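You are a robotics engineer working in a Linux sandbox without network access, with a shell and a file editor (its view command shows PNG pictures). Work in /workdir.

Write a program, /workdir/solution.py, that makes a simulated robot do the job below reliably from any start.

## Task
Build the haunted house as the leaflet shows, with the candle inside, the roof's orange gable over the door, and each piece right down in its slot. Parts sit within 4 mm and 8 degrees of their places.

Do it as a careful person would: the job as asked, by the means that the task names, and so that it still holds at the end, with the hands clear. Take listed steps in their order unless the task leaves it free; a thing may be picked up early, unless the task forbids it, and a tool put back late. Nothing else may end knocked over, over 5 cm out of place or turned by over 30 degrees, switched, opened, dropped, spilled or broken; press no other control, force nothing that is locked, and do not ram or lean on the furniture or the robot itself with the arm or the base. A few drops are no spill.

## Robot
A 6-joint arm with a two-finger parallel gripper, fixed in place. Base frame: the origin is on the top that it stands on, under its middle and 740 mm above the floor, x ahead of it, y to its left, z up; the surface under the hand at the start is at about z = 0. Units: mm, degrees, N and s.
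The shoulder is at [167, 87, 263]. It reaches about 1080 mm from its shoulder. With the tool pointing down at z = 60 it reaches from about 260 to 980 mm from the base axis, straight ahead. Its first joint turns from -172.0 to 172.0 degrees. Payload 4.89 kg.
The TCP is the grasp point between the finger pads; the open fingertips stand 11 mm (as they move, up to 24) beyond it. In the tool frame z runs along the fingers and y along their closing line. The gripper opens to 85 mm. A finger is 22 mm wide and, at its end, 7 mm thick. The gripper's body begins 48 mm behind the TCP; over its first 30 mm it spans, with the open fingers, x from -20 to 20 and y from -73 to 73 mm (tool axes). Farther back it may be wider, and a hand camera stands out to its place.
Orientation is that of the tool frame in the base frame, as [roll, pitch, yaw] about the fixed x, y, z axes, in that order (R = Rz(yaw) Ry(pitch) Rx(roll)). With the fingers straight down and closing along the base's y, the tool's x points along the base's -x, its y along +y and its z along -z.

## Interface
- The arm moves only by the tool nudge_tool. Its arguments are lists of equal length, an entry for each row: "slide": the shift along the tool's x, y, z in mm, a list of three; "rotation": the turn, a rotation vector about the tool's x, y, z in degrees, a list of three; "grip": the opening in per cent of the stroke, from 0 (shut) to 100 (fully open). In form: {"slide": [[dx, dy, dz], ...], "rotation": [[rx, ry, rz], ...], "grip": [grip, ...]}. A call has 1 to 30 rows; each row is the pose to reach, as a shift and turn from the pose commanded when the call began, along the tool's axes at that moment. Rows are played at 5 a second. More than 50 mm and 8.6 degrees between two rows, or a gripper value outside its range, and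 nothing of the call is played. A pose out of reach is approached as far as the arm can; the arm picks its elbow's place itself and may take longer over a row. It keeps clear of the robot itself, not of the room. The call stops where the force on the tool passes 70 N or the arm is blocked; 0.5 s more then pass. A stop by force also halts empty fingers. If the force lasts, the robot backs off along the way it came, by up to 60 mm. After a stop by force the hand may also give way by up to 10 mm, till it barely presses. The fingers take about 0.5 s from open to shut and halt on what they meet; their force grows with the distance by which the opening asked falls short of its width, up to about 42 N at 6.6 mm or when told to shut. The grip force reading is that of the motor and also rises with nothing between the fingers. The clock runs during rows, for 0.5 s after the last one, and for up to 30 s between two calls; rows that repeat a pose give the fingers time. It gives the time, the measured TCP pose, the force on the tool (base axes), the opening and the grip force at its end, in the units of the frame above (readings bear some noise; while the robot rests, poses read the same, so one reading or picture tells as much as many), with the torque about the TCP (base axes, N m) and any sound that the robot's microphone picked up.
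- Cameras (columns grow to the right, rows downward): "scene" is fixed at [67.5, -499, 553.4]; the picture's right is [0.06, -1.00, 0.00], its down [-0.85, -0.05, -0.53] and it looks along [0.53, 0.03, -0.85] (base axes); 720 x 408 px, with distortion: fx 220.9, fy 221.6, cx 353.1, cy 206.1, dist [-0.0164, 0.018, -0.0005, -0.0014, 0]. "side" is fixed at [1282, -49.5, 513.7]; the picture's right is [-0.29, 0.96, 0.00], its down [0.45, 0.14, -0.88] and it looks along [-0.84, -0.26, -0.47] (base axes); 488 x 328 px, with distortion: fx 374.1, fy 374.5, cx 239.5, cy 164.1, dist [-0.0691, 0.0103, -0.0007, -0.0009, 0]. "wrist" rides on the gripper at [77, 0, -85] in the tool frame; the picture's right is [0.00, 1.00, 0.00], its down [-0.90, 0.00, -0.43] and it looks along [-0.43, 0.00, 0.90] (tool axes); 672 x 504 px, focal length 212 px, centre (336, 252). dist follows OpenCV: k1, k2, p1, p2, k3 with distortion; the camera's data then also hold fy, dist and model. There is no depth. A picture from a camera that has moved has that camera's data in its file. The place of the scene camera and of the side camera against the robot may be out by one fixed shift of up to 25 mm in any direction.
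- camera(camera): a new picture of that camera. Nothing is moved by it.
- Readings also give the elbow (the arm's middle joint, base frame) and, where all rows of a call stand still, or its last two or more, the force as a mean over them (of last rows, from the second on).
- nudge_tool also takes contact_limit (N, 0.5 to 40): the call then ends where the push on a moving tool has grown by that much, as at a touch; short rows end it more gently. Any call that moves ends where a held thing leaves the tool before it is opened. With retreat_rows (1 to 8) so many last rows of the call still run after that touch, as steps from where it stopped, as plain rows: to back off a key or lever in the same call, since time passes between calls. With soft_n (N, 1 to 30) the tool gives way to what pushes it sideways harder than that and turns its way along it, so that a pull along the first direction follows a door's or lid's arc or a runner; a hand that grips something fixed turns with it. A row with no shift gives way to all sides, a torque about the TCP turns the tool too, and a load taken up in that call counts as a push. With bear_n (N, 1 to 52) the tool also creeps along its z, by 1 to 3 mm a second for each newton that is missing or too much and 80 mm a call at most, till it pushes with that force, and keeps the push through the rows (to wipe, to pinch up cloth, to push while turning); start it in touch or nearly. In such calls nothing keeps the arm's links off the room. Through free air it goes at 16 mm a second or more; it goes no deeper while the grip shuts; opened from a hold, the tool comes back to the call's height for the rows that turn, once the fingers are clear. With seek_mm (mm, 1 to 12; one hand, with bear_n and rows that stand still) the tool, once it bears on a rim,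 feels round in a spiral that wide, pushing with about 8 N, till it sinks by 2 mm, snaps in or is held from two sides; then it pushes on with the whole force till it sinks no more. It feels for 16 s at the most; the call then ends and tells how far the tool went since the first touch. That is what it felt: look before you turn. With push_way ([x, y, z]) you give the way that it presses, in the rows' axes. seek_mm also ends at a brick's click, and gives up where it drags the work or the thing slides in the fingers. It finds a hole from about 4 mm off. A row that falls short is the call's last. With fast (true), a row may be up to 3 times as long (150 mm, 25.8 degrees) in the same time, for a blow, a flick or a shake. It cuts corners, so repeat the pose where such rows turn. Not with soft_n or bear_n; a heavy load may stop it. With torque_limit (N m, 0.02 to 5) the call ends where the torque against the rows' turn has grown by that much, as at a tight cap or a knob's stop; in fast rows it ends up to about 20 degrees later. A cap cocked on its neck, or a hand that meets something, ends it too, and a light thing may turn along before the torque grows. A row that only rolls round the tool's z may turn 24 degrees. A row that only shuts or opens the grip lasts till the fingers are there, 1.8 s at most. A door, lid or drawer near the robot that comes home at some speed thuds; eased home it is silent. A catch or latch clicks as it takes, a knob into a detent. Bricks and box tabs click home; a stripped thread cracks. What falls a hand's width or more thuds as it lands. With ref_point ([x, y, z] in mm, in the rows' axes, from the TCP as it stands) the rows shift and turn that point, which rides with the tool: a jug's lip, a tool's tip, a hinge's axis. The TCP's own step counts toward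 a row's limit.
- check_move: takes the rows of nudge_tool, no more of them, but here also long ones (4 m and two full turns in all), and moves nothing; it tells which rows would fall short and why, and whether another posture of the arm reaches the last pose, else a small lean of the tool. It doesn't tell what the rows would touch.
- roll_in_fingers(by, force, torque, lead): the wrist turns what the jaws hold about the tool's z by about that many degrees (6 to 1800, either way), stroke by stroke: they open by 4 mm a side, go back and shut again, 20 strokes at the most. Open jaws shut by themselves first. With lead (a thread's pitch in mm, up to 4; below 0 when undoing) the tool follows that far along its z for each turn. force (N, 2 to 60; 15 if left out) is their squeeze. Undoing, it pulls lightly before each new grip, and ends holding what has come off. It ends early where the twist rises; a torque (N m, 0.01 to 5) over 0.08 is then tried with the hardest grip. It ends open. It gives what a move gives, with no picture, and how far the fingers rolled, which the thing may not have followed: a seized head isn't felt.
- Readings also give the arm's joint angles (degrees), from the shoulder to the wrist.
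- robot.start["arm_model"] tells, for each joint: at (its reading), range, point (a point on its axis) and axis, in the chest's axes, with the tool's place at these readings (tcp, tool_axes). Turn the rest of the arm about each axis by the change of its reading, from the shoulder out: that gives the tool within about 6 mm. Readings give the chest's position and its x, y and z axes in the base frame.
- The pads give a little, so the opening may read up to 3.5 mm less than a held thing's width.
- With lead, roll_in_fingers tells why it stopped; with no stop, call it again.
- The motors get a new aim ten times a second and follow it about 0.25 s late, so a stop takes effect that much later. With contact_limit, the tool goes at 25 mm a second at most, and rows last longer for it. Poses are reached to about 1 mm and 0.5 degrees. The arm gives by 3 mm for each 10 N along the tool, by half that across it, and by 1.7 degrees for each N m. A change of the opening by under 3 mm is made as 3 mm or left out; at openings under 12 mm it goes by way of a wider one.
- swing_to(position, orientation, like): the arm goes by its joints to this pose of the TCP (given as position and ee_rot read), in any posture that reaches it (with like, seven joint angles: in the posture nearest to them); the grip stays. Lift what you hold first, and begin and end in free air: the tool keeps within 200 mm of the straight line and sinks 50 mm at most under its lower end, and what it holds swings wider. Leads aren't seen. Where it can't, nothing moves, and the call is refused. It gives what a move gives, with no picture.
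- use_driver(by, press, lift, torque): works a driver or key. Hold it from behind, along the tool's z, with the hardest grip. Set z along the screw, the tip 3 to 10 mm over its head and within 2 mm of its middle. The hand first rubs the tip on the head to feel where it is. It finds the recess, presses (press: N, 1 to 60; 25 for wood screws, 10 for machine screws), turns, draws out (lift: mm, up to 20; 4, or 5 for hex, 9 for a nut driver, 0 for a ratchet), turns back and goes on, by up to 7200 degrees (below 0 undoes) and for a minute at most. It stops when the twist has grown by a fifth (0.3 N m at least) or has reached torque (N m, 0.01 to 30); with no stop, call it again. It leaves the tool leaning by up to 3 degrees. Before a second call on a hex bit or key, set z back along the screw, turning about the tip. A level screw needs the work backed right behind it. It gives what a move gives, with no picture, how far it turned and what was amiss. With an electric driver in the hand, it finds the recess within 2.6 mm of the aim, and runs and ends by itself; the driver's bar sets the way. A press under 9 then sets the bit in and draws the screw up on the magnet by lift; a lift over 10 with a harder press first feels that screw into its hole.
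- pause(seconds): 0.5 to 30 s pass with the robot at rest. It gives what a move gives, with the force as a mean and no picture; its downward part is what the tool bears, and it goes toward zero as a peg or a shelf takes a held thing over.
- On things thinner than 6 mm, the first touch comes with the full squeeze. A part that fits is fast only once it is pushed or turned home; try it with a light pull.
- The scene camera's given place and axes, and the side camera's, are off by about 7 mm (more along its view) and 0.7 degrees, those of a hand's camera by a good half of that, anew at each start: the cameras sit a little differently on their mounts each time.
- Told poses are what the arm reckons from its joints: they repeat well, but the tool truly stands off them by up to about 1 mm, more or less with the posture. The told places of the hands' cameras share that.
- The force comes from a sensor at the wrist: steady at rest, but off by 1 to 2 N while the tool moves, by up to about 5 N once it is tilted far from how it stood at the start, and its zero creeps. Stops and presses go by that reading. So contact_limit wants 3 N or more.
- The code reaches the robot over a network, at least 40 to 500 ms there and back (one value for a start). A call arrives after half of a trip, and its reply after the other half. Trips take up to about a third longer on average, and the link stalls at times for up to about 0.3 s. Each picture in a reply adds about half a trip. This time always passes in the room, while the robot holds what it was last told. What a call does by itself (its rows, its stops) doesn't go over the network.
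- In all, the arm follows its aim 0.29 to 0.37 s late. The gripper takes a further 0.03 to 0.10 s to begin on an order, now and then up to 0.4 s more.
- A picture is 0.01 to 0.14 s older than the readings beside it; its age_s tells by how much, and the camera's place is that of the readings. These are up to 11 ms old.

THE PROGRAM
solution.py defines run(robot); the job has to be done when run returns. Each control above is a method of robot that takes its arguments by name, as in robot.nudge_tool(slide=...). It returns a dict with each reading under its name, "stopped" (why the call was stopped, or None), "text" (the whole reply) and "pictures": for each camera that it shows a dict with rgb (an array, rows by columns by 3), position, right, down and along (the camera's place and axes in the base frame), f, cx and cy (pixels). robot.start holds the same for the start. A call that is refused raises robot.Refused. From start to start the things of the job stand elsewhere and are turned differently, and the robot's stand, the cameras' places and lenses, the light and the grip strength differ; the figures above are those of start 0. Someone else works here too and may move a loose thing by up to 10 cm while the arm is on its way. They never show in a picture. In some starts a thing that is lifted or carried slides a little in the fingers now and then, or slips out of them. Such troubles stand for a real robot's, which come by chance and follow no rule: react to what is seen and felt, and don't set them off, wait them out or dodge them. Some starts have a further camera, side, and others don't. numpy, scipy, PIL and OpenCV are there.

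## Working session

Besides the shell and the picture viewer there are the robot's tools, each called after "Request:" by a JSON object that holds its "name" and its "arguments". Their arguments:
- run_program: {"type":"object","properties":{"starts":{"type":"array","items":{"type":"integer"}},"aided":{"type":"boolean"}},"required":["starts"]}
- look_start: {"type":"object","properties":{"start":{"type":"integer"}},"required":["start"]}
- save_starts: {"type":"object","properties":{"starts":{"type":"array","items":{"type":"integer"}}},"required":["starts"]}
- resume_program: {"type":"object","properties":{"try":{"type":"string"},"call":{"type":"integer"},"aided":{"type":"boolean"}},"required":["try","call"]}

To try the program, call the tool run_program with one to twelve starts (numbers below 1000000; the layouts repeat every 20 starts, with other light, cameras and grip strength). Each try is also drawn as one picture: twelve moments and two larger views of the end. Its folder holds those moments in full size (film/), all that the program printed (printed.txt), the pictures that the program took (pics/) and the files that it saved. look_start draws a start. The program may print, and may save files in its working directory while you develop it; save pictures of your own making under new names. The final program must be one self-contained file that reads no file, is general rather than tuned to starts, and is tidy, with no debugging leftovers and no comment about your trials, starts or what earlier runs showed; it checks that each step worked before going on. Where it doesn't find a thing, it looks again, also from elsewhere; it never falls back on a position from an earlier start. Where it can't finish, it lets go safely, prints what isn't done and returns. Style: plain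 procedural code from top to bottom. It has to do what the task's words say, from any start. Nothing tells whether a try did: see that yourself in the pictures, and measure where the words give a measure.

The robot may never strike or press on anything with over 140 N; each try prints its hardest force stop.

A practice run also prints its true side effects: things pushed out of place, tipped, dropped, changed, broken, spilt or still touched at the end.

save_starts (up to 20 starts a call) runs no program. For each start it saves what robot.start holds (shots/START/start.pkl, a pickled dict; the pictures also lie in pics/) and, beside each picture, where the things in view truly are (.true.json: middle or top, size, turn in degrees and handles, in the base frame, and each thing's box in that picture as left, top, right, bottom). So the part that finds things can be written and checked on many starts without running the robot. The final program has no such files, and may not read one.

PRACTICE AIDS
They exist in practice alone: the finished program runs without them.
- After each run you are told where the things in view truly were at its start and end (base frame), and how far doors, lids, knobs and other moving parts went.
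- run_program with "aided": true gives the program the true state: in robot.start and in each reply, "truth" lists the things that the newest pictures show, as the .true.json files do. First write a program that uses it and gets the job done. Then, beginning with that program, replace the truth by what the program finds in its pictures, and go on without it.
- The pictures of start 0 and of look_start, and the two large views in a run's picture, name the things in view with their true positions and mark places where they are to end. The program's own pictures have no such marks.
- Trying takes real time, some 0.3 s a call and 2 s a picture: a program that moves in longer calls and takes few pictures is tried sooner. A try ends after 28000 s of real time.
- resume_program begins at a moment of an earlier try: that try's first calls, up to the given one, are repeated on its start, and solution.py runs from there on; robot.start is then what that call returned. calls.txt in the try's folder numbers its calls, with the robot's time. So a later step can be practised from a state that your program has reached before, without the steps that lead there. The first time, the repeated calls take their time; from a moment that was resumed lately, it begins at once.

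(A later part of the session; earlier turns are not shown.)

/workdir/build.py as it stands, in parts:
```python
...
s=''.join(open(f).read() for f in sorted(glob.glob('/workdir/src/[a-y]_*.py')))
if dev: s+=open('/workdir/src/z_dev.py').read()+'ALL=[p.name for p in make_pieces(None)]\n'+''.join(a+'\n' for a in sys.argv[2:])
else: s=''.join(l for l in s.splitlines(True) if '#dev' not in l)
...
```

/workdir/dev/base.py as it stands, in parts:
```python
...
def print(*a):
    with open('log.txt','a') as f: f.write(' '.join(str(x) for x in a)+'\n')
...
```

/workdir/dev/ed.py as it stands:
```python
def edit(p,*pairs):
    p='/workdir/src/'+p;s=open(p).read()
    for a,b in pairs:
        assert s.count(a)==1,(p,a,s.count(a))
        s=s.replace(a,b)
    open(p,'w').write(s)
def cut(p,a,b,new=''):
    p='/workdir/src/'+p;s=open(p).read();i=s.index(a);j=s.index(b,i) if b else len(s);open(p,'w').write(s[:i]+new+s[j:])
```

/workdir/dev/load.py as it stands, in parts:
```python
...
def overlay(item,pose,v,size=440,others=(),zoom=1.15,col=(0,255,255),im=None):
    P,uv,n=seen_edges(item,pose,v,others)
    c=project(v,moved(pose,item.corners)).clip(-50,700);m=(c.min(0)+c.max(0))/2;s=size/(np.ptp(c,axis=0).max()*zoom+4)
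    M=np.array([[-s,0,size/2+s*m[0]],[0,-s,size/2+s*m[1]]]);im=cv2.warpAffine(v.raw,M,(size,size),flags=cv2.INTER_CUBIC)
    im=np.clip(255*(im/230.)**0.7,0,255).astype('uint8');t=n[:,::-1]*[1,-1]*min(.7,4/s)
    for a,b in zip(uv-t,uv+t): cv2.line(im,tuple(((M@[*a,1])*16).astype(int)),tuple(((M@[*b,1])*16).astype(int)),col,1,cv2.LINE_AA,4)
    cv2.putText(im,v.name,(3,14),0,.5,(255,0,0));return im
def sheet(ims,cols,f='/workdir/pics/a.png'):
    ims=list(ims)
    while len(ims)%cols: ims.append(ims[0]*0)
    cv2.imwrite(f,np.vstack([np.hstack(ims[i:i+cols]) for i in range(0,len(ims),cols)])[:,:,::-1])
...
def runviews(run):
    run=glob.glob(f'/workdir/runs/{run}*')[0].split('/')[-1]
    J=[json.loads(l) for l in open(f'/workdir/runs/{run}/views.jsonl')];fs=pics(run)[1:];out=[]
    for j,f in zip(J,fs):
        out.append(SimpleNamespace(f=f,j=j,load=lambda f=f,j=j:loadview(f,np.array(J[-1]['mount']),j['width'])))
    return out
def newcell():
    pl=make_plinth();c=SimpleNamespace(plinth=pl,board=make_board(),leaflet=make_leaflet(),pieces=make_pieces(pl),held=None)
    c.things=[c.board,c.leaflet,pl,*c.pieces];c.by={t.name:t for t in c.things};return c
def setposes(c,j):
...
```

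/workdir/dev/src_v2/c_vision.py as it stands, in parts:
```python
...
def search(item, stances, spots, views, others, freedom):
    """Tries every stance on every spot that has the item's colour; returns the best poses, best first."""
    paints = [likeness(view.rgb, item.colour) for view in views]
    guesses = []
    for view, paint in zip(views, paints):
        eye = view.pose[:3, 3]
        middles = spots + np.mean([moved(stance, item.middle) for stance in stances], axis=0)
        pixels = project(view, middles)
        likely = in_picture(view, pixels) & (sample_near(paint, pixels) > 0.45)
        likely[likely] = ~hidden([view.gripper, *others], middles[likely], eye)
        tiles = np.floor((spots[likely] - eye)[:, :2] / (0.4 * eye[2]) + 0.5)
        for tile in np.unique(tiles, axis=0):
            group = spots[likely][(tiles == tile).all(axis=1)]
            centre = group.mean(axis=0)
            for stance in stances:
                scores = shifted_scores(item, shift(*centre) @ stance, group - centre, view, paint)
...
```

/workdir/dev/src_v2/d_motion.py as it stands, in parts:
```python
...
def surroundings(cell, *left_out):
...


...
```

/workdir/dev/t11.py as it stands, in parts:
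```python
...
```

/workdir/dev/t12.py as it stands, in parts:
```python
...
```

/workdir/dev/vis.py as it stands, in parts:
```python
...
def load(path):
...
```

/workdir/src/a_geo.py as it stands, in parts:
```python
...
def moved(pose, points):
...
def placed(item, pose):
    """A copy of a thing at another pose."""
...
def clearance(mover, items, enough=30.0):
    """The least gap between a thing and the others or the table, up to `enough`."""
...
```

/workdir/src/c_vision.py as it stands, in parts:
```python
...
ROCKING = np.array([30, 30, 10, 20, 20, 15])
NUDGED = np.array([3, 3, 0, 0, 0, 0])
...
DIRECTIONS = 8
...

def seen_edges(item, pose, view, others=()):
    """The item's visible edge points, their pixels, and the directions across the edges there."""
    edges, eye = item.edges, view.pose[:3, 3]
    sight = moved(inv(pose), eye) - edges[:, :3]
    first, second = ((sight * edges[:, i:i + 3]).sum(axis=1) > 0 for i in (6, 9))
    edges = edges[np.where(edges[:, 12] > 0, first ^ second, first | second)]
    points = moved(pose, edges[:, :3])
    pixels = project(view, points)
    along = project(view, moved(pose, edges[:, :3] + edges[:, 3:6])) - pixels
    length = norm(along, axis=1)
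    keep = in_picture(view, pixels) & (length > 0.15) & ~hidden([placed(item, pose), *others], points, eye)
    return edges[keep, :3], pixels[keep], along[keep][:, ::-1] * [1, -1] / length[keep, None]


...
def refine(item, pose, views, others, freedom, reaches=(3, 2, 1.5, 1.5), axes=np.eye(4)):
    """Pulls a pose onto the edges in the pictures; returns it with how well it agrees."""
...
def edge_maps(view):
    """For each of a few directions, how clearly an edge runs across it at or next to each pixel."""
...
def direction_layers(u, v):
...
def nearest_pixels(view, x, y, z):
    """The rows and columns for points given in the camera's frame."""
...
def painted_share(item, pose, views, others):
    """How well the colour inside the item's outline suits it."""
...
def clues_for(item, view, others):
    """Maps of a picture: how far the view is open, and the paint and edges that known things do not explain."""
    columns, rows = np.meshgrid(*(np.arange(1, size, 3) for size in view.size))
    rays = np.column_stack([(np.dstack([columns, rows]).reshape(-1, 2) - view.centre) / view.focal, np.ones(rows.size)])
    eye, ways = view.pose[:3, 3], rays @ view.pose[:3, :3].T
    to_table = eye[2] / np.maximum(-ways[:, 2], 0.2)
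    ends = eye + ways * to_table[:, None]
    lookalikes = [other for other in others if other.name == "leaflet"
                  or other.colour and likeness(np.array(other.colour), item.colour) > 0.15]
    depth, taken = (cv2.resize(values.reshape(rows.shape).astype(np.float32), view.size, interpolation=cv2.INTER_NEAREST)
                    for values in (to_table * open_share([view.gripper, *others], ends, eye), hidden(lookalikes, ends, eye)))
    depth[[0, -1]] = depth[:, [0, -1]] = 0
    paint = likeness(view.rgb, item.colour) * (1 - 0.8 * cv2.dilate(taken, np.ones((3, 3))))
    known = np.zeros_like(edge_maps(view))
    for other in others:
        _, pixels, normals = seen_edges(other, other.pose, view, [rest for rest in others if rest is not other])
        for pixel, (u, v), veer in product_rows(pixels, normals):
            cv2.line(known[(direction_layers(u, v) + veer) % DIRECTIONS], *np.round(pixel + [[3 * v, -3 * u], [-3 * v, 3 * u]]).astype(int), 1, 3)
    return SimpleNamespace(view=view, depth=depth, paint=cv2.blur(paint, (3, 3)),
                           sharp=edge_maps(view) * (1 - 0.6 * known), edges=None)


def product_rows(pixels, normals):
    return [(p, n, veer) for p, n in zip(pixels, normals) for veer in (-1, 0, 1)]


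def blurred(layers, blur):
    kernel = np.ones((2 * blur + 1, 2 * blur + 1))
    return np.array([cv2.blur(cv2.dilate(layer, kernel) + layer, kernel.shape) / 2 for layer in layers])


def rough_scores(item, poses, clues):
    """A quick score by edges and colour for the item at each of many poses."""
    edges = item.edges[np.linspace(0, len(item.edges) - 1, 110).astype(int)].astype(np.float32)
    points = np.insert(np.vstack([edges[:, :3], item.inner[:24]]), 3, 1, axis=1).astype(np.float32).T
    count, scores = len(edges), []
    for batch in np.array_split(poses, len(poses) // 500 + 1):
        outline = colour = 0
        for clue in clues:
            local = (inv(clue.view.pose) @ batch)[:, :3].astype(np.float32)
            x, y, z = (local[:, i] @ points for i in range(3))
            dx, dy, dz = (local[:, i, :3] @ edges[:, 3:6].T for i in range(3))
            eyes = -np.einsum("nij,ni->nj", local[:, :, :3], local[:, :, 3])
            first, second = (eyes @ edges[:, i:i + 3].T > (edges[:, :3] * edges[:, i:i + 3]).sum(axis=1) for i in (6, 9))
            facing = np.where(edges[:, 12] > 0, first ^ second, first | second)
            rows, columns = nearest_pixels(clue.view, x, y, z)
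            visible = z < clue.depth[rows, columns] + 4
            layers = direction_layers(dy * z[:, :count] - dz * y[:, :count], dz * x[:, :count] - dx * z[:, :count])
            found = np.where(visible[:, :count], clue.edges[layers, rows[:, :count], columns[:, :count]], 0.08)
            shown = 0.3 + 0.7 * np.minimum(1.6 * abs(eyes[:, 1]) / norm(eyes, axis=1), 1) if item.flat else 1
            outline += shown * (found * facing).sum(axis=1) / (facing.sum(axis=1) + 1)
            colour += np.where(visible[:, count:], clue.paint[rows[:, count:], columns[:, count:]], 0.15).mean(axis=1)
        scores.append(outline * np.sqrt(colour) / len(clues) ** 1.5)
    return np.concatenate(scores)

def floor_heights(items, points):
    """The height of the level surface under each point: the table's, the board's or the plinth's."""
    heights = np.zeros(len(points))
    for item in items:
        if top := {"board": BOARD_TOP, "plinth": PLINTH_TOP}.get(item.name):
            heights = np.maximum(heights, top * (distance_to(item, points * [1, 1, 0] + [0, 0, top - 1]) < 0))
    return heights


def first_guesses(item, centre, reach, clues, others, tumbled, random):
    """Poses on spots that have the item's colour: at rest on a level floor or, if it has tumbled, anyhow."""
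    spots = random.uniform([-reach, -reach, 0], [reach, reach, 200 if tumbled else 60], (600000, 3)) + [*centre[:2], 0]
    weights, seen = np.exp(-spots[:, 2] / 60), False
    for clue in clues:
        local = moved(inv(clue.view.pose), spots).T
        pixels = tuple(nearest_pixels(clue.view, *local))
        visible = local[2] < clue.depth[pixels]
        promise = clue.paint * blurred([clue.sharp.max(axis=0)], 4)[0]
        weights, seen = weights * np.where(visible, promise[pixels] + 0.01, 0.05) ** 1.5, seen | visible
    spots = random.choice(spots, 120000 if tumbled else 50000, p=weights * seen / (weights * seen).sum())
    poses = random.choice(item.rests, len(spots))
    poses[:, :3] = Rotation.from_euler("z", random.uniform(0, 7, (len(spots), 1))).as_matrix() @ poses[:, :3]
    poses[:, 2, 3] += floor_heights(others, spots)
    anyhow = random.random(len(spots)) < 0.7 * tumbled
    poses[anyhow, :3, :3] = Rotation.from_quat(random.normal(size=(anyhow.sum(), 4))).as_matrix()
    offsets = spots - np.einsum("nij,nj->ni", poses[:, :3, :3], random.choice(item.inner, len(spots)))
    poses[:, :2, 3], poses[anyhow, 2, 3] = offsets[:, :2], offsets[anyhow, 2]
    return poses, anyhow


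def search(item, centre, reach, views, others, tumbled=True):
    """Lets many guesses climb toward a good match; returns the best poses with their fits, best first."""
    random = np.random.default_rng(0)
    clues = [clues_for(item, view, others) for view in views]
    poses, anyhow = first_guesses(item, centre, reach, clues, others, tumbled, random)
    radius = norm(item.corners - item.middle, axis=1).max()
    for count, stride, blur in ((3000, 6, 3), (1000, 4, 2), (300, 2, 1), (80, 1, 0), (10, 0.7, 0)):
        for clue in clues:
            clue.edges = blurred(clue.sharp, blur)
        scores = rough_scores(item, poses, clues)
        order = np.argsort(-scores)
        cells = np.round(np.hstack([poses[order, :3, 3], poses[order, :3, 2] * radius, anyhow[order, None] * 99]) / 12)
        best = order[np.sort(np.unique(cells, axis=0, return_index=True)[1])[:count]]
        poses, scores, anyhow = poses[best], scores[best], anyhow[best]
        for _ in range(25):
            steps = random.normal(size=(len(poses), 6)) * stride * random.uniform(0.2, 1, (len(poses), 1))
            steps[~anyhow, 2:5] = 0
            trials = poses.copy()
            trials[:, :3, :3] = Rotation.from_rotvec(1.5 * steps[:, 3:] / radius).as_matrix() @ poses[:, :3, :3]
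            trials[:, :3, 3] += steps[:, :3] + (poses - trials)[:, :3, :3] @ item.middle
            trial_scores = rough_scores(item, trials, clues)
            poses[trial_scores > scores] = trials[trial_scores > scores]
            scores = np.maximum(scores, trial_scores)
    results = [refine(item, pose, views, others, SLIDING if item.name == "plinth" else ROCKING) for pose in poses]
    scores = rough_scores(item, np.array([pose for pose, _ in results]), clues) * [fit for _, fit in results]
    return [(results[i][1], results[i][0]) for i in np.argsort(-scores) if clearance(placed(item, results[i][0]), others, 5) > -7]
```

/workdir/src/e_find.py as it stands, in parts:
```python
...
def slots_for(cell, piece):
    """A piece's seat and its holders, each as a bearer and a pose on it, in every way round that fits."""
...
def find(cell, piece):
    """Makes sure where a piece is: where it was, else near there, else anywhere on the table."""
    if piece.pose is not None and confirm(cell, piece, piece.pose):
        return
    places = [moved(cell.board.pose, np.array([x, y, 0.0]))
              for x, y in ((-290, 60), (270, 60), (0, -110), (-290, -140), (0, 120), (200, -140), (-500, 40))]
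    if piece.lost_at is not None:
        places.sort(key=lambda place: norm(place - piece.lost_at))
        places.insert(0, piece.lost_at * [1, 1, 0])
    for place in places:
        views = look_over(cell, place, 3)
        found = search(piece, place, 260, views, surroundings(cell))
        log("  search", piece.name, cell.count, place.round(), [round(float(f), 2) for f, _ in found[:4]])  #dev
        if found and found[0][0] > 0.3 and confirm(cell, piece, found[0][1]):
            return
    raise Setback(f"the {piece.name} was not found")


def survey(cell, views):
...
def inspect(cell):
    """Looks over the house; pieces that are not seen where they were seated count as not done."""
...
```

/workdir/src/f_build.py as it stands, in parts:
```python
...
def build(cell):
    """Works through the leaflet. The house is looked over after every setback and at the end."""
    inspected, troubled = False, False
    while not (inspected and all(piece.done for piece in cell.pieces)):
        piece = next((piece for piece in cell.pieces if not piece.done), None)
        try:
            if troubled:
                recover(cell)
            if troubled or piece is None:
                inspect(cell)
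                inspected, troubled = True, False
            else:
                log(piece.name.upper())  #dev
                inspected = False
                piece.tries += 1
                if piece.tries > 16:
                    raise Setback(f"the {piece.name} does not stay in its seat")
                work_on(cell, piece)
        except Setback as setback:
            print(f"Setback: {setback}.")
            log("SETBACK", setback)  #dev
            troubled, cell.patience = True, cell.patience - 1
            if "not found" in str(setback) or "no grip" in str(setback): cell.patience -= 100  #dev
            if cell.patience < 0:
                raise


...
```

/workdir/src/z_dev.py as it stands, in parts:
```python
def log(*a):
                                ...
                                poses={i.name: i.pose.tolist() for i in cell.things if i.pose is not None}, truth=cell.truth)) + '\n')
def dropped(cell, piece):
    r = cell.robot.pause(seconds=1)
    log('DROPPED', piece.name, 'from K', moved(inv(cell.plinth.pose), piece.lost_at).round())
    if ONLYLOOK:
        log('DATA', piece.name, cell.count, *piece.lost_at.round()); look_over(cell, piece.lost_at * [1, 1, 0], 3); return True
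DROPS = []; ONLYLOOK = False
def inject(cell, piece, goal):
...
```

```bash
cd /workdir && cat > /tmp/a.py <<'E'
__name__='x'
exec(open('dev/t11.py').read())
for run,n in (('022_start47','crown'),('022_start47','ghost'),('022_start43','ghost'),('022_start47','chimney')):
    R=runviews(run);V=[r.load() for r in R[:10]]
    c=newcell();setposes(c,R[11].j);c.truth=sum((r.j['truth'] for r in R[:10]),[]);p=c.by[n]
    P=p.pose;p.pose=None;K=moved(inv(c.plinth.pose),P[:3,3])
    vs=V[6:8]+[V[4]] if K[0]<-100 else V[8:10]+[V[2]]
    O=surroundings(c);f=search(p,P[:2,3]+[60,-40],260,vs,O);P=refine(p,P,vs,O,ROCKING)[0]
    cl=[clues_for(p,v,O) for v in vs]
    G,_=first_guesses(p,P[:2,3]+[60,-40],260,cl,O,True,np.random.default_rng(0))
    d=np.min([norm(G[:,:3,:3]@p.corners[::3].T+G[:,:3,3:]-moved(P@t,p.corners[::3]).T,axis=1).max(1) for t in p.alike],0)
    print(n,'near',[(r,int((d<r).sum())) for r in (10,15,20,30)], 'place share',(norm(G[:,:3,3]-P[:3,3],axis=1)<80).mean())
    for b in (3,2,1,0):
        for k in cl: k.edges=blurred(k.sharp,b)
        s=rough_scores(p,G,cl) if b==3 else None
        print('  ',b,rough_scores(p,np.array([P]+[q for _,q in f[:3]]),cl).round(3), (np.sort(s)[[-1,-3000]].round(3),s[d<20].round(3)[:8]) if b==3 else '')
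E
python /tmp/a.py
```

```text
crown near [(10, 0), (15, 0), (20, 0), (30, 4)] place share 0.100625
   3 [0.172 0.209 0.204 0.214] (array([0.195, 0.127]), array([], dtype=float64))
   2 [0.177 0.194 0.187 0.199] 
   1 [0.182 0.173 0.164 0.18 ] 
   0 [0.175 0.142 0.128 0.149] 
ghost near [(10, 6), (15, 44), (20, 165), (30, 1178)] place share 0.5334083333333334
   3 [0.156 0.202 0.184 0.203] (array([0.197, 0.13 ]), array([0.12 , 0.121, 0.113, 0.123, 0.075, 0.121, 0.136, 0.124]))
   2 [0.158 0.197 0.184 0.197] 
   1 [0.159 0.187 0.18  0.185] 
   0 [0.149 0.164 0.164 0.16 ] 
ghost near [(10, 0), (15, 17), (20, 68), (30, 587)] place share 0.31393333333333334
   3 [0.152 0.247 0.219 0.24 ] (array([0.244, 0.159]), array([0.162, 0.17 , 0.149, 0.132, 0.187, 0.149, 0.157, 0.183]))
   2 [0.152 0.232 0.212 0.224] 
   1 [0.148 0.212 0.2   0.202] 
   0 [0.132 0.176 0.18  0.171] 
chimney near [(10, 233), (15, 789), (20, 1870), (30, 7181)] place share 0.911
   3 [0.276 0.3   0.298 0.306] (array([0.288, 0.196]), array([0.153, 0.109, 0.099, 0.148, 0.213, 0.134, 0.178, 0.118]))
   2 [0.277 0.308 0.304 0.314] 
   1 [0.271 0.309 0.298 0.314] 
   0 [0.234 0.292 0.276 0.289] 
```

```bash
cd /workdir && python - <<'E'
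exec(open('dev/ed.py').read())
cut('c_vision.py','    known = np.zeros_like(edge_maps(view))','def floor_heights','''    known = np.zeros_like(edge_maps(view))
    for other in others:
        _, pixels, normals = seen_edges(other, other.pose, view, [rest for rest in others if rest is not other])
        for (pixel, (u, v)), veer in product(zip(pixels, normals), (-1, 0, 1)):
            stroke = np.round(pixel + [[3 * v, -3 * u], [-3 * v, 3 * u]]).astype(int)
            cv2.line(known[(direction_layers(u, v) + veer) % DIRECTIONS], *stroke, 1, 3)
    return SimpleNamespace(view=view, depth=depth, paint=paint, sharp=edge_maps(view) * (1 - 0.5 * known), edges=None,
                           colour=cv2.blur(paint, (2, 2)) - 0.6 * cv2.blur(paint, (121, 121)) - 0.15)


def outstanding(layers, blur):
    """Blurred edge maps, less what is usual in their neighbourhood."""
    kernel = np.ones((2 * blur + 1, 2 * blur + 1))
    layers = [cv2.blur(cv2.dilate(layer, kernel) + layer, kernel.shape) / 2 for layer in layers]
    return np.array([layer - 0.8 * cv2.blur(layer, (19, 19)) - 0.04 for layer in layers])


def rough_scores(item, poses, clues):
    """A quick score by edges and colour for the item at each of many poses."""
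    edges = item.edges[np.linspace(0, len(item.edges) - 1, 110).astype(int)].astype(np.float32)
    points = np.insert(np.vstack([edges[:, :3], item.inner[:24]]), 3, 1, axis=1).astype(np.float32).T
    count, scores = len(edges), np.zeros(len(poses))
    for batch, clue in product(np.array_split(np.arange(len(poses)), len(poses) // 500 + 1), clues):
        local = (inv(clue.view.pose) @ poses[batch])[:, :3].astype(np.float32)
        x, y, z = (local[:, i] @ points for i in range(3))
        dx, dy, dz = (local[:, i, :3] @ edges[:, 3:6].T for i in range(3))
        eyes = -np.einsum("nij,ni->nj", local[:, :, :3], local[:, :, 3])
        first, second = (eyes @ edges[:, i:i + 3].T > (edges[:, :3] * edges[:, i:i + 3]).sum(axis=1) for i in (6, 9))
        facing = np.where(edges[:, 12] > 0, first ^ second, first | second)
        rows, columns = nearest_pixels(clue.view, x, y, z)
        visible = z < clue.depth[rows, columns] + 4
        layers = direction_layers(dy * z[:, :count] - dz * y[:, :count], dz * x[:, :count] - dx * z[:, :count])
        outline = clue.edges[layers, rows[:, :count], columns[:, :count]] * (visible[:, :count] & facing)
        colour = clue.colour[rows[:, count:], columns[:, count:]] * visible[:, count:]
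        shown = 0.25 + 0.75 * abs(eyes[:, 1]) / norm(eyes, axis=1) if item.flat else 1
        scores[batch] += shown * (outline.sum(axis=1) / (facing.sum(axis=1) + 1) + LAM * colour.mean(axis=1))
    return scores / len(clues)


LAM = 0.4
''')
edit('c_vision.py',("blurred(clue.sharp, blur)","outstanding(clue.sharp, blur)"),
("promise = clue.paint * blurred([clue.sharp.max(axis=0)], 4)[0]","promise = clue.paint * cv2.blur(clue.sharp.max(axis=0), (11, 11))"))
E
python /tmp/a.py 2>&1 | tail -1; sed -i 's/blurred(k.sharp/outstanding(k.sharp/' /tmp/a.py;  python /tmp/a.py | grep -v "   [12]"; python dev/t12.py 022_start47 022_start45 > /tmp/o1 & python dev/t12.py 022_start43 021_start28; wait; cat /tmp/o1
```

```text
NameError: name 'blurred' is not defined
crown near [(10, 0), (15, 1), (20, 1), (30, 8)] place share 0.09206666666666667
   3 [0.097 0.114 0.113 0.122] (array([0.113, 0.074]), array([0.015]))
   0 [0.147 0.123 0.124 0.129] 
ghost near [(10, 1), (15, 42), (20, 165), (30, 1158)] place share 0.4999416666666667
   3 [0.094 0.093 0.094 0.099] (array([0.095, 0.04 ]), array([0.034, 0.065, 0.042, 0.036, 0.075, 0.056, 0.053, 0.027]))
   0 [0.129 0.128 0.128 0.163] 
ghost near [(10, 1), (15, 16), (20, 78), (30, 755)] place share 0.3696583333333333
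   3 [0.08  0.098 0.098 0.098] (array([0.105, 0.049]), array([0.062, 0.062, 0.043, 0.054, 0.074, 0.068, 0.042, 0.046]))
   0 [0.094 0.118 0.113 0.114] 
chimney near [(10, 166), (15, 628), (20, 1516), (30, 5857)] place share 0.779775
   3 [0.293 0.329 0.301 0.329] (array([0.305, 0.193]), array([ 0.118,  0.178,  0.144,  0.12 , -0.025,  0.061,  0.23 ,  0.228]))
   0 [0.323 0.402 0.374 0.406] 
022_start43 candle 0.57 ; left wall 0.76 ; bat 0.57 ; chimney 0.68 ; trunk 0.57 ; crown 0.33 BAD err [  34.3 -153.4  -19.4] yaw -88.6 tilt 100/0; gravestone 0.31 BAD err [ 10.1 -13.3 -12.5] yaw -90.6 tilt 125/0; ghost 0.51 ; right fence 0.54 ; left fence 0.50 
021_start28 candle 0.74 ; left wall 0.84 ; bat 0.56 ; chimney 0.70 ; trunk 0.63 ; crown 0.33 BAD err [  56.1 -156.6  -20.8] yaw -90.9 tilt 99/0; gravestone 0.22 BAD err [ 219.2 -254.7  -10.5] yaw 4.8 tilt 60/0; ghost 0.59 ; right fence 0.61 ; left fence 0.58 
022_start47 candle 0.66 ; left wall 0.84 ; bat 0.56 ; chimney 0.62 BAD err [5.5 1.5 2.8] yaw -179.8 tilt 17/0; trunk 0.65 ; crown 0.26 BAD err [  44.4 -180.5  -32.5] yaw -87.6 tilt 98/0; gravestone 0.74 ; ghost 0.66 ; right fence 0.63 ; left fence 0.63 
022_start45 candle 0.67 ; left wall 0.82 ; bat 0.60 ; chimney 0.66 ; trunk 0.64 ; crown 0.69 ; gravestone 0.37 BAD err [  6.7   1.5 -19.9] yaw 92.8 tilt 107/0; ghost 0.67 ; right fence 0.61 ; left fence 0.59 
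```

```bash
cd /workdir && python - <<'E'
exec(open('dev/ed.py').read())
edit('c_vision.py',("promise = clue.paint * cv2.blur(clue.sharp.max(axis=0), (11, 11))","promise = np.maximum(clue.colour + 0.15, 0) * cv2.blur(clue.sharp.max(axis=0), (11, 11))"),
("np.where(visible, promise[pixels] + 0.01, 0.05) ** 1.5","np.where(visible, promise[pixels] + 0.01, 0.03) ** 1.5"),
("depth=depth, paint=paint, ","depth=depth, "),("LAM * colour","0.4 * colour"),("\n\nLAM = 0.4\n","\n\n"),("120000 if tumbled","240000 if tumbled"),("(600000, 3)","(1000000, 3)"),("((3000, 6, 3), (1000, 4, 2), (300, 2, 1), (80, 1, 0), (10, 0.7, 0))","((5000, 7, 3), (2000, 4, 2), (600, 2, 1), (120, 1, 0), (16, 0.7, 0))"))
E
python dev/t12.py 022_start47 022_start45 > /tmp/o1 & python dev/t12.py 022_start43 021_start28; wait; cat /tmp/o1
cat > /tmp/b.py <<'E'
__name__='x'
exec(open('dev/t11.py').read())
ims=[]
for run,n in (('022_start47','chimney'),('022_start45','gravestone')):
    R=runviews(run);V=[r.load() for r in R[:10]]
    c=newcell();setposes(c,R[11].j);c.truth=sum((r.j['truth'] for r in R[:10]),[]);p=c.by[n]
    P=p.pose;p.pose=None;K=moved(inv(c.plinth.pose),P[:3,3])
    vs=V[6:8]+[V[4]] if K[0]<-100 else V[8:10]+[V[2]]
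    t=time.time();f=search(p,P[:2,3]+[60,-40],260,vs,surroundings(c));print(time.time()-t,[round(a,2) for a,_ in f], refine(p,P,vs,surroundings(c),ROCKING)[1])
    ims+=[overlay(p,q,v,300,surroundings(c),1.8) for q in (f[0][1],P) for v in vs]
sheet(ims,6)
E
python /tmp/b.py
```

```text
022_start43 candle 0.57 ; left wall 0.76 ; bat 0.57 ; chimney 0.68 ; trunk 0.58 ; crown 0.65 ; gravestone 0.31 BAD err [  9.   -2.2 -13.6] yaw 71.8 tilt 118/0; ghost 0.51 ; right fence 0.54 ; left fence 0.51 
021_start28 candle 0.74 ; left wall 0.84 ; bat 0.56 ; chimney 0.70 ; trunk 0.63 ; crown 0.69 ; gravestone 0.21 BAD err [ 224.2 -258.9  -14. ] yaw 6.7 tilt 62/0; ghost 0.60 ; right fence 0.62 ; left fence 0.59 
022_start47 candle 0.66 ; left wall 0.84 ; bat 0.55 ; chimney 0.63 BAD err [4.9 1.2 6.4] yaw 0.6 tilt 17/0; trunk 0.65 ; crown 0.26 BAD err [  45.4 -178.9  -30.6] yaw -86.9 tilt 101/0; gravestone 0.75 ; ghost 0.66 ; right fence 0.64 ; left fence 0.62 
022_start45 candle 0.67 ; left wall 0.82 ; bat 0.60 ; chimney 0.66 ; trunk 0.64 ; crown 0.69 ; gravestone 0.71 ; ghost 0.68 ; right fence 0.60 ; left fence 0.59 
9.624680042266846 [np.float64(0.63), np.float64(0.65), np.float64(0.65), np.float64(0.64), np.float64(0.66), np.float64(0.73), np.float64(0.74), np.float64(0.72), np.float64(0.73), np.float64(0.58), np.float64(0.56), np.float64(0.54), np.float64(0.53), np.float64(0.47), np.float64(0.44), np.float64(0.28)] 0.7331327118617514
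10.86155915260315 [np.float64(0.71), np.float64(0.31), np.float64(0.23), np.float64(0.21), np.float64(0.21), np.float64(0.19), np.float64(0.19), np.float64(0.16), np.float64(0.16), np.float64(0.16), np.float64(0.15), np.float64(0.15), np.float64(0.14), np.float64(0.15)] 0.6978627240190207
```

View /workdir/pics/a.png

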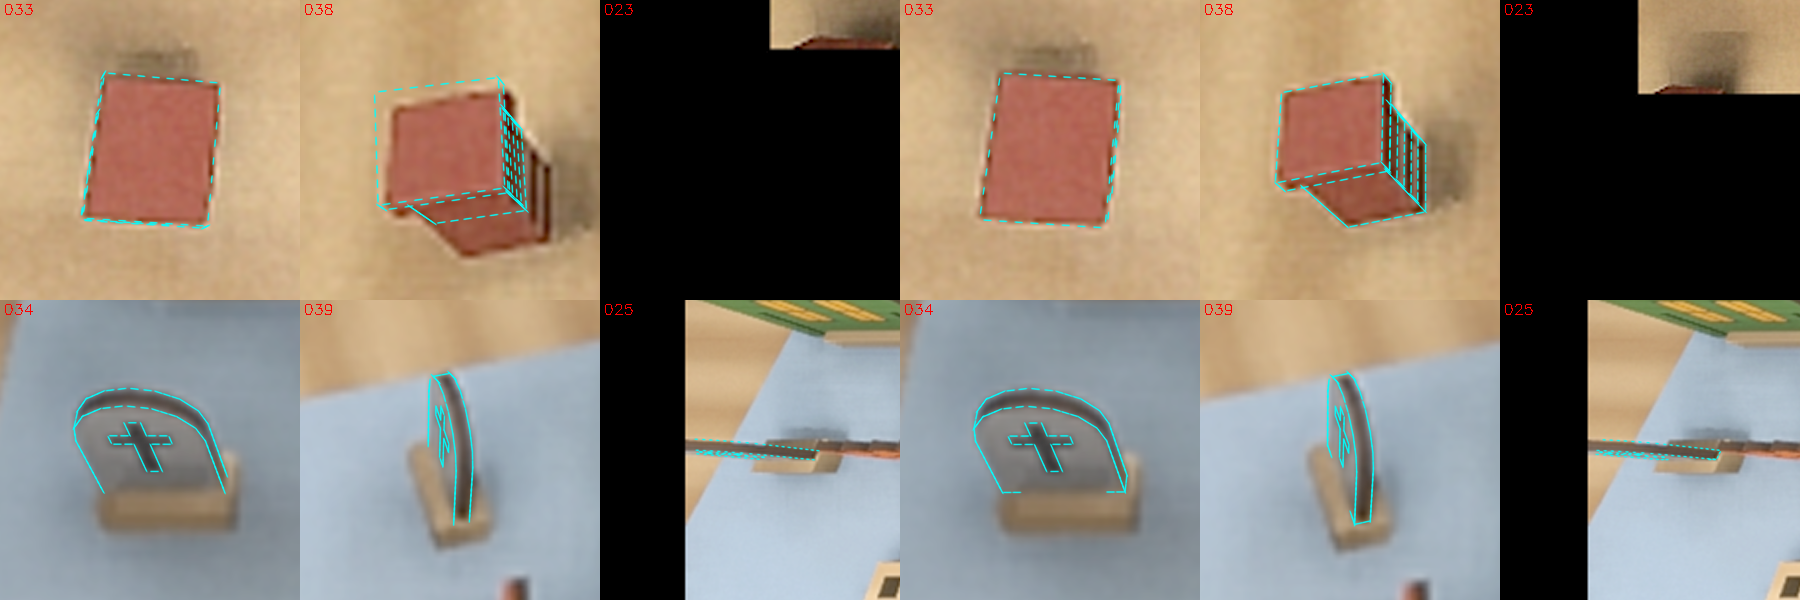

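```bash
cd /workdir && python - <<'E'
exec(open('dev/ed.py').read())
edit('c_vision.py',('''    edges, eye = item.edges, view.pose[:3, 3]
    sight = moved(inv(pose), eye) - edges[:, :3]
    first, second = ((sight * edges[:, i:i + 3]).sum(axis=1) > 0 for i in (6, 9))
    edges = edges[np.where(edges[:, 12] > 0, first ^ second, first | second)]
''','''    eye = view.pose[:3, 3]
    edges = item.edges[facing(item.edges, moved(inv(pose), eye[None]))[0]]
'''),
('def seen_edges(','''def facing(edges, eyes):
    """For each eye, the edges that it can see: the outline of a round part, else those of a face turned to it."""
    first, second = (eyes @ edges[:, i:i + 3].T - (edges[:, :3] * edges[:, i:i + 3]).sum(axis=1) for i in (6, 9))
    return np.where(edges[:, 12] > 0, first * second < 0, np.maximum(first, second) > 0.12 * norm(eyes, axis=1)[:, None])


def seen_edges('''),
('''        first, second = (eyes @ edges[:, i:i + 3].T > (edges[:, :3] * edges[:, i:i + 3]).sum(axis=1) for i in (6, 9))
        facing = np.where(edges[:, 12] > 0, first ^ second, first | second)
''','''        turned_to = facing(edges, eyes)
'''),("(visible[:, :count] & facing)","(visible[:, :count] & turned_to)"),("(facing.sum(axis=1) + 1)","(turned_to.sum(axis=1) + 1)"),
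("rough_scores(item, np.array([pose for pose, _ in results]), clues) * [fit for _, fit in results]","rough_scores(item, np.array([pose for pose, _ in results]), clues) * [fit ** 2 for _, fit in results]"))
edit('e_find.py',('''        found = search(piece, place, 260, views, surroundings(cell))
''','''        found = search(piece, place, 260, views, surroundings(cell))
        for bearer, slot in slots_for(cell, piece):
            if clearance(placed(piece, bearer.pose @ slot), surroundings(cell, cell.board, cell.plinth, bearer), 3) > -2:
                pose, fit = refine(piece, bearer.pose @ slot, views, surroundings(cell), NUDGED)
                if fit > max(found[0][0] if found else 0, 0.45) and painted_share(piece, pose, views, surroundings(cell)) > 0.3:
                    found.insert(0, (fit, pose))
'''))
edit('f_build.py',('''            if "not found" in str(setback) or "no grip" in str(setback): cell.patience -= 100  #dev
''','''            skip(cell, piece, setback)  #dev
'''))
s=open('src/z_dev.py').read()
s=s[:s.index('def dropped')]+'''def skip(cell, piece, setback):
    if 'practice' in str(setback): cell.patience += 1; log('DROPPED', piece.name, 'from K', moved(inv(cell.plinth.pose), piece.lost_at).round())
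    elif piece is not None and ('not found' in str(setback) or 'no grip' in str(setback) or piece.tries > 7):
        log('SKIP', piece.name); cell.pieces.remove(piece); cell.patience += 2
        for p in list(cell.pieces):
            if p.base is piece or (piece.name.endswith('wall') and p.name in ('roof', 'bat', 'chimney', 'right wall', 'left wall')[:3 + 2 * (piece.name[0] in 'dw')]) or (piece.name, p.name) == ('trunk', 'crown'): cell.pieces.remove(p)
'''+s[s.index('DROPS = []'):]
open('src/z_dev.py','w').write(s)
E
python dev/t12.py 022_start47 > /tmp/o1 & python dev/t12.py 021_start28; wait; cat /tmp/o1; python build.py dev 'DROPS=ALL[:]'
```

```text
021_start28 candle 0.74 ; left wall 0.83 ; bat 0.57 ; chimney 0.71 ; trunk 0.63 ; crown 0.69 ; gravestone 0.21 BAD err [ 219.5 -255.7  -10.9] yaw 5.2 tilt 57/0; ghost 0.60 ; right fence 0.61 ; left fence 0.62 
022_start47 candle 0.66 ; left wall 0.84 ; bat 0.59 ; chimney 0.72 ; trunk 0.65 ; crown 0.24 BAD err [ 2.660e+01 -2.189e+02  1.000e-01] yaw 95.8 tilt 106/0; gravestone 0.80 ; ghost 0.66 ; right fence 0.68 ; left fence 0.66 
1454 lines
```

Request:
{"name": "run_program", "arguments": {"starts": [48,44], "aided": true}}

```text
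start 48: the program ran to its end; ended at 1510 s after 1033 calls; force stops 0; side effects: none; picture: runs/023_start48/film.png
truly, at the start (base frame, mm): house plinth middle [490.0, -254.0, 15.0], turned -180.0 degrees; door wall middle [705.0, -389.0, 80.0], turned 180.0 degrees; window wall middle [850.0, -389.0, 80.0], turned -180.0 degrees; side wall middle [705.0, -304.0, 45.0], turned 180.0 degrees; side wall middle [850.0, -304.0, 45.0], turned 180.0 degrees; flameless candle middle [688.0, -136.0, 32.0], turned -154.0 degrees; house roof middle [255.0, -359.0, 52.0], turned 180.0 degrees; chimney middle [876.0, -137.0, 29.0], turned -174.0 degrees; wooden bat middle [285.0, -214.0, 33.0], turned 180.0 degrees; tree trunk middle [115.0, -384.0, 55.0], turned 180.0 degrees; tree crown middle [115.0, -294.0, 68.0], turned -180.0 degrees; picket fence middle [680.0, -224.0, 33.0], turned 180.0 degrees; picket fence middle [775.0, -224.0, 33.0], turned 180.0 degrees; gravestone middle [865.0, -224.0, 33.0], turned 180.0 degrees; wooden ghost middle [190.0, -214.0, 40.0], turned 180.0 degrees
truly, at the end (base frame, mm): house plinth middle [489.0, -253.0, 15.0], turned -180.0 degrees; door wall middle [819.0, -343.0, 55.0], turned -3.0 degrees; window wall middle [530.0, -315.0, 86.0], turned -179.0 degrees; side wall middle [705.0, -304.0, 45.0], turned 180.0 degrees; side wall middle [850.0, -304.0, 45.0], turned -180.0 degrees; flameless candle middle [530.0, -278.0, 38.0], turned -173.0 degrees; house roof middle [255.0, -359.0, 52.0], turned -180.0 degrees; chimney middle [876.0, -137.0, 29.0], turned -174.0 degrees; wooden bat middle [285.0, -214.0, 33.0], turned -180.0 degrees; tree trunk middle [411.0, -288.0, 61.0], turned 0.0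 degrees; tree crown middle [191.0, -231.0, 37.0], turned -141.0 degrees; picket fence middle [481.0, -185.0, 39.0], turned -179.0 degrees; picket fence middle [575.0, -185.0, 43.0], turned -180.0 degrees; gravestone middle [389.0, -187.0, 39.0], turned -180.0 degrees; wooden ghost middle [190.0, -211.0, 40.0], turned 180.0 degrees
Setback: the candle slipped out of the fingers (practice).
Setback: the door wall slipped out of the fingers (practice).
Setback: no grip reaches the door wall.
Setback: the window wall slipped out of the fingers (practice).
Setback: the fingers did not get the window wall.
Setback: the trunk slipped out of the fingers (practice).
Setback: the crown slipped out of the fingers (practice).
Setback: no grip reaches the crown.
Setback: the gravestone slipped out of the fingers (practice).
Setback: no grip reaches the ghost.
Setback: the right fence slipped out of the fingers (practice).
Setback: the left fence slipped out of the fingers (practice).
Setback: there is no place to look from.
Setback: there is no clear way for the arm.
Setback: there is no clear way for the arm.
Setback: there is no clear way for the arm.
Setback: there is no clear way for the arm.
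Setback: there is no clear way for the arm.
Setback: there is no clear way for the arm.
Setback: there is no clear way for the arm.
Setback: there is no clear way for the arm.
Setback: there is no clear way for the arm.
Setback: there is no clear way for the arm.
Setback: there is no clear way for the arm.
Setback: there is no clear way for the arm.
Setback: there is no clear way for the arm.
Setback: there is no clear way for the arm.
Setback: there is no clear way for the arm.
Setback: there is no clear way for the arm.
Setback: there is no clear way for the arm.
Setback: there is no clear way for the arm.
Setback: there is no clear way for the arm.
Setback: there is no clear way for the arm.
Setback: there is no clear way for the arm.
Setback: there is no clear way for the arm.
Setback: there is no clear way for the arm.
Setback: there is no clear way for the arm.
Setback: there is no clear way for the arm.
Setback: there is no clear way for the arm.
Stopping, because there is no clear way for the arm.
Not done: left fence.

start 44: the program ran to its end; ended at 1699 s after 1338 calls; force stops 0; side effects: none; picture: runs/023_start44/film.png
truly, at the start (base frame, mm): house plinth middle [440.0, -304.0, 15.0], turned 180.0 degrees; door wall middle [655.0, -439.0, 80.0], turned 180.0 degrees; window wall middle [800.0, -439.0, 80.0], turned 180.0 degrees; side wall middle [655.0, -354.0, 45.0], turned 180.0 degrees; side wall middle [800.0, -354.0, 45.0], turned 180.0 degrees; flameless candle middle [636.0, -167.0, 32.0], turned -161.0 degrees; house roof middle [205.0, -409.0, 52.0], turned 180.0 degrees; chimney middle [728.0, -148.0, 12.0], turned 106.0 degrees; wooden bat middle [235.0, -264.0, 33.0], turned 180.0 degrees; tree trunk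 middle [65.0, -434.0, 55.0], turned 180.0 degrees; tree crown middle [65.0, -344.0, 68.0], turned -180.0 degrees; picket fence middle [630.0, -274.0, 33.0], turned 180.0 degrees; picket fence middle [725.0, -274.0, 33.0], turned 180.0 degrees; gravestone middle [815.0, -274.0, 33.0], turned 180.0 degrees; wooden ghost middle [140.0, -264.0, 40.0], turned 180.0 degrees; haunted house leaflet middle [440.0, -594.0, 133.0], turned -180.0 degrees
truly, at the end (base frame, mm): house plinth middle [440.0, -305.0, 15.0], turned 180.0 degrees; door wall middle [481.0, -292.0, 86.0], turned 180.0 degrees; window wall middle [724.0, -385.0, 55.0], turned 0.0 degrees; side wall middle [655.0, -354.0, 45.0], turned 180.0 degrees; side wall middle [800.0, -354.0, 45.0], turned 180.0 degrees; flameless candle middle [481.0, -330.0, 38.0], turned 110.0 degrees; house roof middle [205.0, -409.0, 52.0], turned 180.0 degrees; chimney middle [728.0, -148.0, 12.0], turned 106.0 degrees; wooden bat middle [235.0, -264.0, 33.0], turned 180.0 degrees; tree trunk middle [361.0, -339.0, 61.0], turned 180.0 degrees; tree crown middle [300.0, -379.0, 21.0], turned -149.0 degrees; picket fence middle [433.0, -237.0, 39.0], turned -180.0 degrees; picket fence middle [529.0, -237.0, 39.0], turned 0.0 degrees; gravestone middle [637.0, -237.0, 9.0], turned 95.0 degrees; wooden ghost middle [103.0, -434.0, 28.0], turned -4.0 degrees; house board middle [440.0, -324.0, 9.0], turned 180.0 degrees
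Setback: the candle slipped out of the fingers (practice).
Setback: the door wall slipped out of the fingers (practice).
Setback: the window wall slipped out of the fingers (practice).
Setback: no grip reaches the window wall.
Setback: the trunk slipped out of the fingers (practice).
Setback: the crown slipped out of the fingers (practice).
Setback: there is no clear way for the arm.
Setback: there is no clear way for the arm.
Setback: there is no clear way for the arm.
Setback: there is no clear way for the arm.
Setback: there is no clear way for the arm.
Setback: there is no clear way for the arm.
Setback: there is no clear way for the arm.
Setback: the gravestone slipped out of the fingers (practice).
Setback: no grip reaches the gravestone.
Setback: the fingers did not get the ghost.
Setback: the fingers did not get the ghost.
Setback: the ghost slipped out of the fingers (practice).
Setback: no grip reaches the ghost.
Setback: the right fence slipped out of the fingers (practice).
Setback: the left fence slipped out of the fingers (practice).
Setback: there is no clear way for the arm.
The house is built.
```

```bash
cd /workdir; cat > dev/lg.sh <<'E'
#!/bin/bash
grep -v "  slide\|measured\|update\|gripped ok\|over seat ok\|  hold\|FINAL\|inspect.*True\|^[A-Z ]*$" /workdir/runs/$1*/log.txt | sed 's/ ([-0-9. |]*) err/ err/; s/ off ([-0-9. |]*)//; s/  */ /g' | uniq | cut -c1-${2:-150}
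E
chmod +x dev/lg.sh; dev/lg.sh 023_start48 | tail -n +7
```

```text
 confirm candle fit 0.70 paint 0.83 loose err [-0.1 -1.3 0.3] yaw 143.7 tilt 2/0
 plan candle tested 2 [(20, 11, 2, 'seat', 'w36', 'lean 2 0', 'room 8.0 5.5')]
 hover candle 0.81 (-0.1 0.4 0.0 | -0.0 -0.0 0.0)
 shut F=[-0.1, 0.1, 0.8] w=35.7 g=38
 gripped SLID d=[ 1.3 1.2 -1.2] tilt 2/0 w=35.7
SETBACK the candle slipped out of the fingers (practice)
DROPPED candle from K [-198. -119. 68.]
 search candle 20 [ 689. -138. 0.] [0.79, 0.79, 0.78, 0.79]
 confirm candle fit 0.71 paint 0.82 loose err [ 0.4 -1.7 -0.4] yaw 83.5 tilt 1/0
 plan candle tested 2 [(20, 15, 1, 'seat', 'w36', 'lean 1 0', 'room 8.0 5.5')]
 hover candle 0.8 (-0.3 0.1 0.0 | -0.0 0.0 0.0)
 shut F=[0.1, 0.2, 0.4] w=35.7 g=38
 gripped SLID d=[ 1.8 1. -1.3] tilt 2/0 w=35.7
 over seat SLID d=[ 1.7 0.8 -1.4] tilt 0/2 w=35.7
 gap -0.5 (-1.0 -0.2 0.5 | -0.2 0.0 0.0) F=[0.0, 0.2, 1.0] w=35.7 g=38 STOP
 confirm candle fit 0.78 paint 0.92 plinth err [-0.2 -1.1 0. ] yaw 83.6 tilt 2/0
 confirm door wall fit 0.76 paint 0.51 board err [-0.6 -1.3 -0.3] yaw 0.2 tilt 0/0
 plan door wall tested 2 [(20, 0, 0, 'seat', 'w5', 'lean 0 0', 'room 8.0 8.0')]
 shut F=[-0.4, 0.4, 0.6] w=5.2 g=35
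 SOUND ['heard: thud']
SETBACK the door wall slipped out of the fingers (practice)
DROPPED door wall from K [-157. 86. 186.]
 search door wall 36 [ 646. -341. 0.] [0.72, 0.72, 0.72, 0.72]
 confirm door wall fit 0.76 paint 0.56 loose err [ 0.1 -2.4 0.4] yaw 0.6 tilt 132/132
SETBACK no grip reaches the door wall
SKIP door wall
 confirm window wall fit 0.73 paint 0.56 board err [-0.4 -1.4 -0.1] yaw -0.1 tilt 0/0
 plan window wall tested 2 [(22, 0, 0, 'seat', 'w5', 'lean 0 0', 'room 8.0 8.0')]
 shut F=[-0.3, 0.0, 0.5] w=4.9 g=35
 SOUND ['heard: thud']
SETBACK the window wall slipped out of the fingers (practice)
DROPPED window wall from K [-160. 89. 217.]
 search window wall 50 [ 650. -345. 0.] [0.68, 0.68, 0.68, 0.68]
 confirm window wall fit 0.74 paint 0.82 loose err [-0.2 -2.1 -0.5] yaw -179.7 tilt 79/80
 plan window wall tested 26 [(22, 342, 1, 'seat', 'w76', 'lean 19 60', 'room 7.3 7.3')]
 hover window wall 0.76 (0.2 0.1 -0.7 | -0.0 -0.0 0.0)
 shut F=[0.1, 0.3, 0.1] w=0.0 g=28
SETBACK the fingers did not get the window wall
 confirm window wall fit 0.75 paint 0.83 loose err [-1. -1.5 -0.2] yaw -0.7 tilt 91/90
 plan window wall tested 137 [(22, 355, 11, 'table', 'w76', 'lean 1 0', 'room 4.3 4.0'), (11, 361, 0, 'seat', 'w76', 'lean 45 45', 'room 4.0 8.0')]
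 hover window wall 0.72 (-0.3 0.0 0.0 | 0.0 0.0 0.0)
 shut F=[-0.4, 0.3, 0.4] w=75.1 g=38
 gap 0.7 (-0.1 -0.0 -0.7 | -0.2 0.1 -0.1) F=[-0.2, 0.0, 1.5] w=75.1 g=38 STOP
 confirm window wall fit 0.73 paint 0.84 loose err [ 0.5 -0.9 -0.2] yaw 0.1 tilt 91/90
 plan window wall tested 13 [(22, 285, 0, 'seat', 'w76', 'lean 46 45', 'room 3.3 6.8')]
 hover window wall 0.72 (-0.3 -0.0 -0.0 | 0.0 0.0 -0.0)
 shut F=[0.2, 0.3, 1.2] w=75.1 g=38
 gap -0.3 (0.3 0.1 0.1 | -0.1 -0.1 -0.1) F=[-1.4, -0.2, 1.5] w=75.1 g=38 STOP
 confirm window wall fit 0.72 paint 0.66 plinth err [-0.7 -1.7 -0.2] yaw 0.7 tilt 0/0
 confirm trunk fit 0.59 paint 0.73 board err [-0.9 -0.6 0.7] yaw 0.1 tilt 0/0
 plan trunk tested 2 [(20, 0, 0, 'seat', 'w5', 'lean 0 0', 'room 8.0 8.0')]
 shut F=[-0.6, 0.3, 0.5] w=4.9 g=36
SETBACK the trunk slipped out of the fingers (practice)
DROPPED trunk from K [376. 129. 141.]
 search trunk 77 [ 114. -385. 0.] [0.64, 0.64, 0.64, 0.64]
 confirm trunk fit 0.60 paint 0.74 board err [-0.9 -1.7 0.4] yaw 179.4 tilt 1/0
 plan trunk tested 2 [(20, 1, 0, 'seat', 'w5', 'lean 0 0', 'room 8.0 8.0')]
 shut F=[-0.3, -0.2, 0.1] w=4.9 g=36
 gap 9.7 (0.4 -0.1 -9.7 | 0.0 0.1 0.1) F=[0.0, -0.1, -0.6] w=4.9 g=35 STOP
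 gap -0.0 (0.5 0.2 -0.0 | 0.0 0.2 0.1) F=[-0.9, 0.4, 1.0] w=4.9 g=36 STOP
 confirm trunk fit 0.59 paint 0.70 plinth err [-0.2 -0.9 0.3] yaw -179.6 tilt 0/0
 confirm crown fit 0.68 paint 0.76 board err [-0.7 -0.8 -0.1] yaw -0.3 tilt 0/0
 plan crown tested 2 [(20, 0, 0, 'seat', 'w5', 'lean 0 0', 'room 8.0 8.0')]
 shut F=[-0.9, 0.1, 0.3] w=4.9 g=35
SETBACK the crown slipped out of the fingers (practice)
DROPPED crown from K [251. 37. 201.]
 search crown 92 [ 238. -293. 0.] [0.3, 0.29, 0.28, 0.28]
 search crown 95 [ 220. -315. 0.] [0.67, 0.67, 0.67, 0.5]
 confirm crown fit 0.71 paint 0.75 loose err [-0.4 -1.5 -0.6] yaw -1.9 tilt 76/77
SETBACK no grip reaches the crown
SKIP crown
 confirm gravestone fit 0.81 paint 0.57 board err [-0.1 -1.4 1. ] yaw -2.0 tilt 1/0
 plan gravestone tested 2 [(20, 0, 0, 'seat', 'w5', 'lean 0 0', 'room 8.0 8.0')]
 shut F=[-0.7, 0.6, 0.3] w=4.9 g=35
SETBACK the gravestone slipped out of the fingers (practice)
DROPPED gravestone from K [100. -67. 110.]
 search gravestone 109 [ 389. -188. 0.] [0.86, 0.86, 0.7, 0.69]
 confirm gravestone fit 0.85 paint 0.69 plinth err [ 0.4 -1.2 0.7] yaw 179.7 tilt 0/0
 confirm ghost fit 0.41 paint 0.37 loose err [ 0.1 -3.9 -4. ] yaw 1.6 tilt 1/6
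 search ghost 116 [ 190. -215. 0.] [0.17, 0.16, 0.14, 0.14]
 search ghost 119 [ 220. -315. 0.] [0.15, 0.14, 0.15, 0.15]
 search ghost 121 [ 291. -115. 0.] [0.69, 0.69, 0.69, 0.69]
 confirm ghost fit 0.70 paint 0.51 board err [-0.2 -1.1 0.7] yaw 0.1 tilt 6/6
SETBACK no grip reaches the ghost
SKIP ghost
 confirm right fence fit 0.67 paint 0.35 board err [-0.1 -1.8 -1.2] yaw -0.0 tilt 0/0
 plan right fence tested 2 [(20, 0, 0, 'seat', 'w5', 'lean 0 0', 'room 7.0 7.0')]
 shut F=[-0.8, 0.7, 0.1] w=4.9 g=34
SETBACK the right fence slipped out of the fingers (practice)
DROPPED right fence from K [-191. -28. 79.]
 search right fence 135 [ 680. -226. 0.] [0.68, 0.68, 0.68, 0.68]
 confirm right fence fit 0.76 paint 0.08 board err [-0.4 -1.4 0.5] yaw -0.3 tilt 1/0
 plan right fence tested 2 [(20, 169, 0, 'seat', 'w60', 'lean 0 0', 'room 8.0 8.0')]
 shut F=[-0.8, 0.9, -0.1] w=60.0 g=38
 gap 0.4 (0.1 0.3 -0.4 | -0.3 -0.2 0.1) F=[-0.3, 0.1, 1.6] w=60.0 g=37 STOP
 confirm right fence fit 0.67 paint 0.29 plinth err [-0.2 -0.6 0.3] yaw -0.4 tilt 0/0
 confirm left fence fit 0.70 paint 0.42 board err [ 0.2 -1.8 -0.3] yaw -0.1 tilt 1/0
 plan left fence tested 2 [(22, 0, 0, 'seat', 'w5', 'lean 0 0', 'room 7.0 7.0')]
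 shut F=[-0.9, 0.9, 0.1] w=4.9 g=35
SETBACK the left fence slipped out of the fingers (practice)
DROPPED left fence from K [-88. -68. 78.]
 search left fence 150 [ 577. -186. 0.] [0.44, 0.4, 0.38, 0.27]
 confirm left fence fit 0.52 paint 0.13 loose err [12.8 -0.8 2.2] yaw -179.8 tilt 7/7
 search left fence 155 [ 491. -146. 0.] [0.39, 0.33]
 confirm left fence fit 0.37 paint 0.07 loose err [-1. -0.9 8.2] yaw -0.3 tilt 174/7
 search left fence 160 [ 490. -376. 0.] [0.29]
 search left fence 163 [ 781. -116. 0.] [0.41, 0.41, 0.42, 0.37]
 confirm left fence fit 0.52 paint 0.08 loose err [12.5 -1.4 1.8] yaw 180.0 tilt 7/7
 search left fence 168 [ 780. -316. 0.] []
 search left fence 170 [ 291. -115. 0.] [0.49, 0.44, 0.47, 0.44]
 confirm left fence fit 0.50 paint 0.19 loose err [12.6 -1.1 2.1] yaw 179.8 tilt 7/7
 confirm left fence fit 0.53 paint 0.14 loose err [12.7 -1.2 1.7] yaw 180.0 tilt 6/7
 search left fence 177 [ 220. -315. 0.] [0.33, 0.29, 0.29]
 confirm left fence fit 0.34 paint 0.00 loose err [ -98.2 -290.6 31.6] yaw -0.9 tilt 75/0
 search left fence 180 [ 990. -297. 0.] [1.0, 0.99, 1.0, 0.49]
SETBACK there is no place to look from
SETBACK there is no clear way for the arm
```

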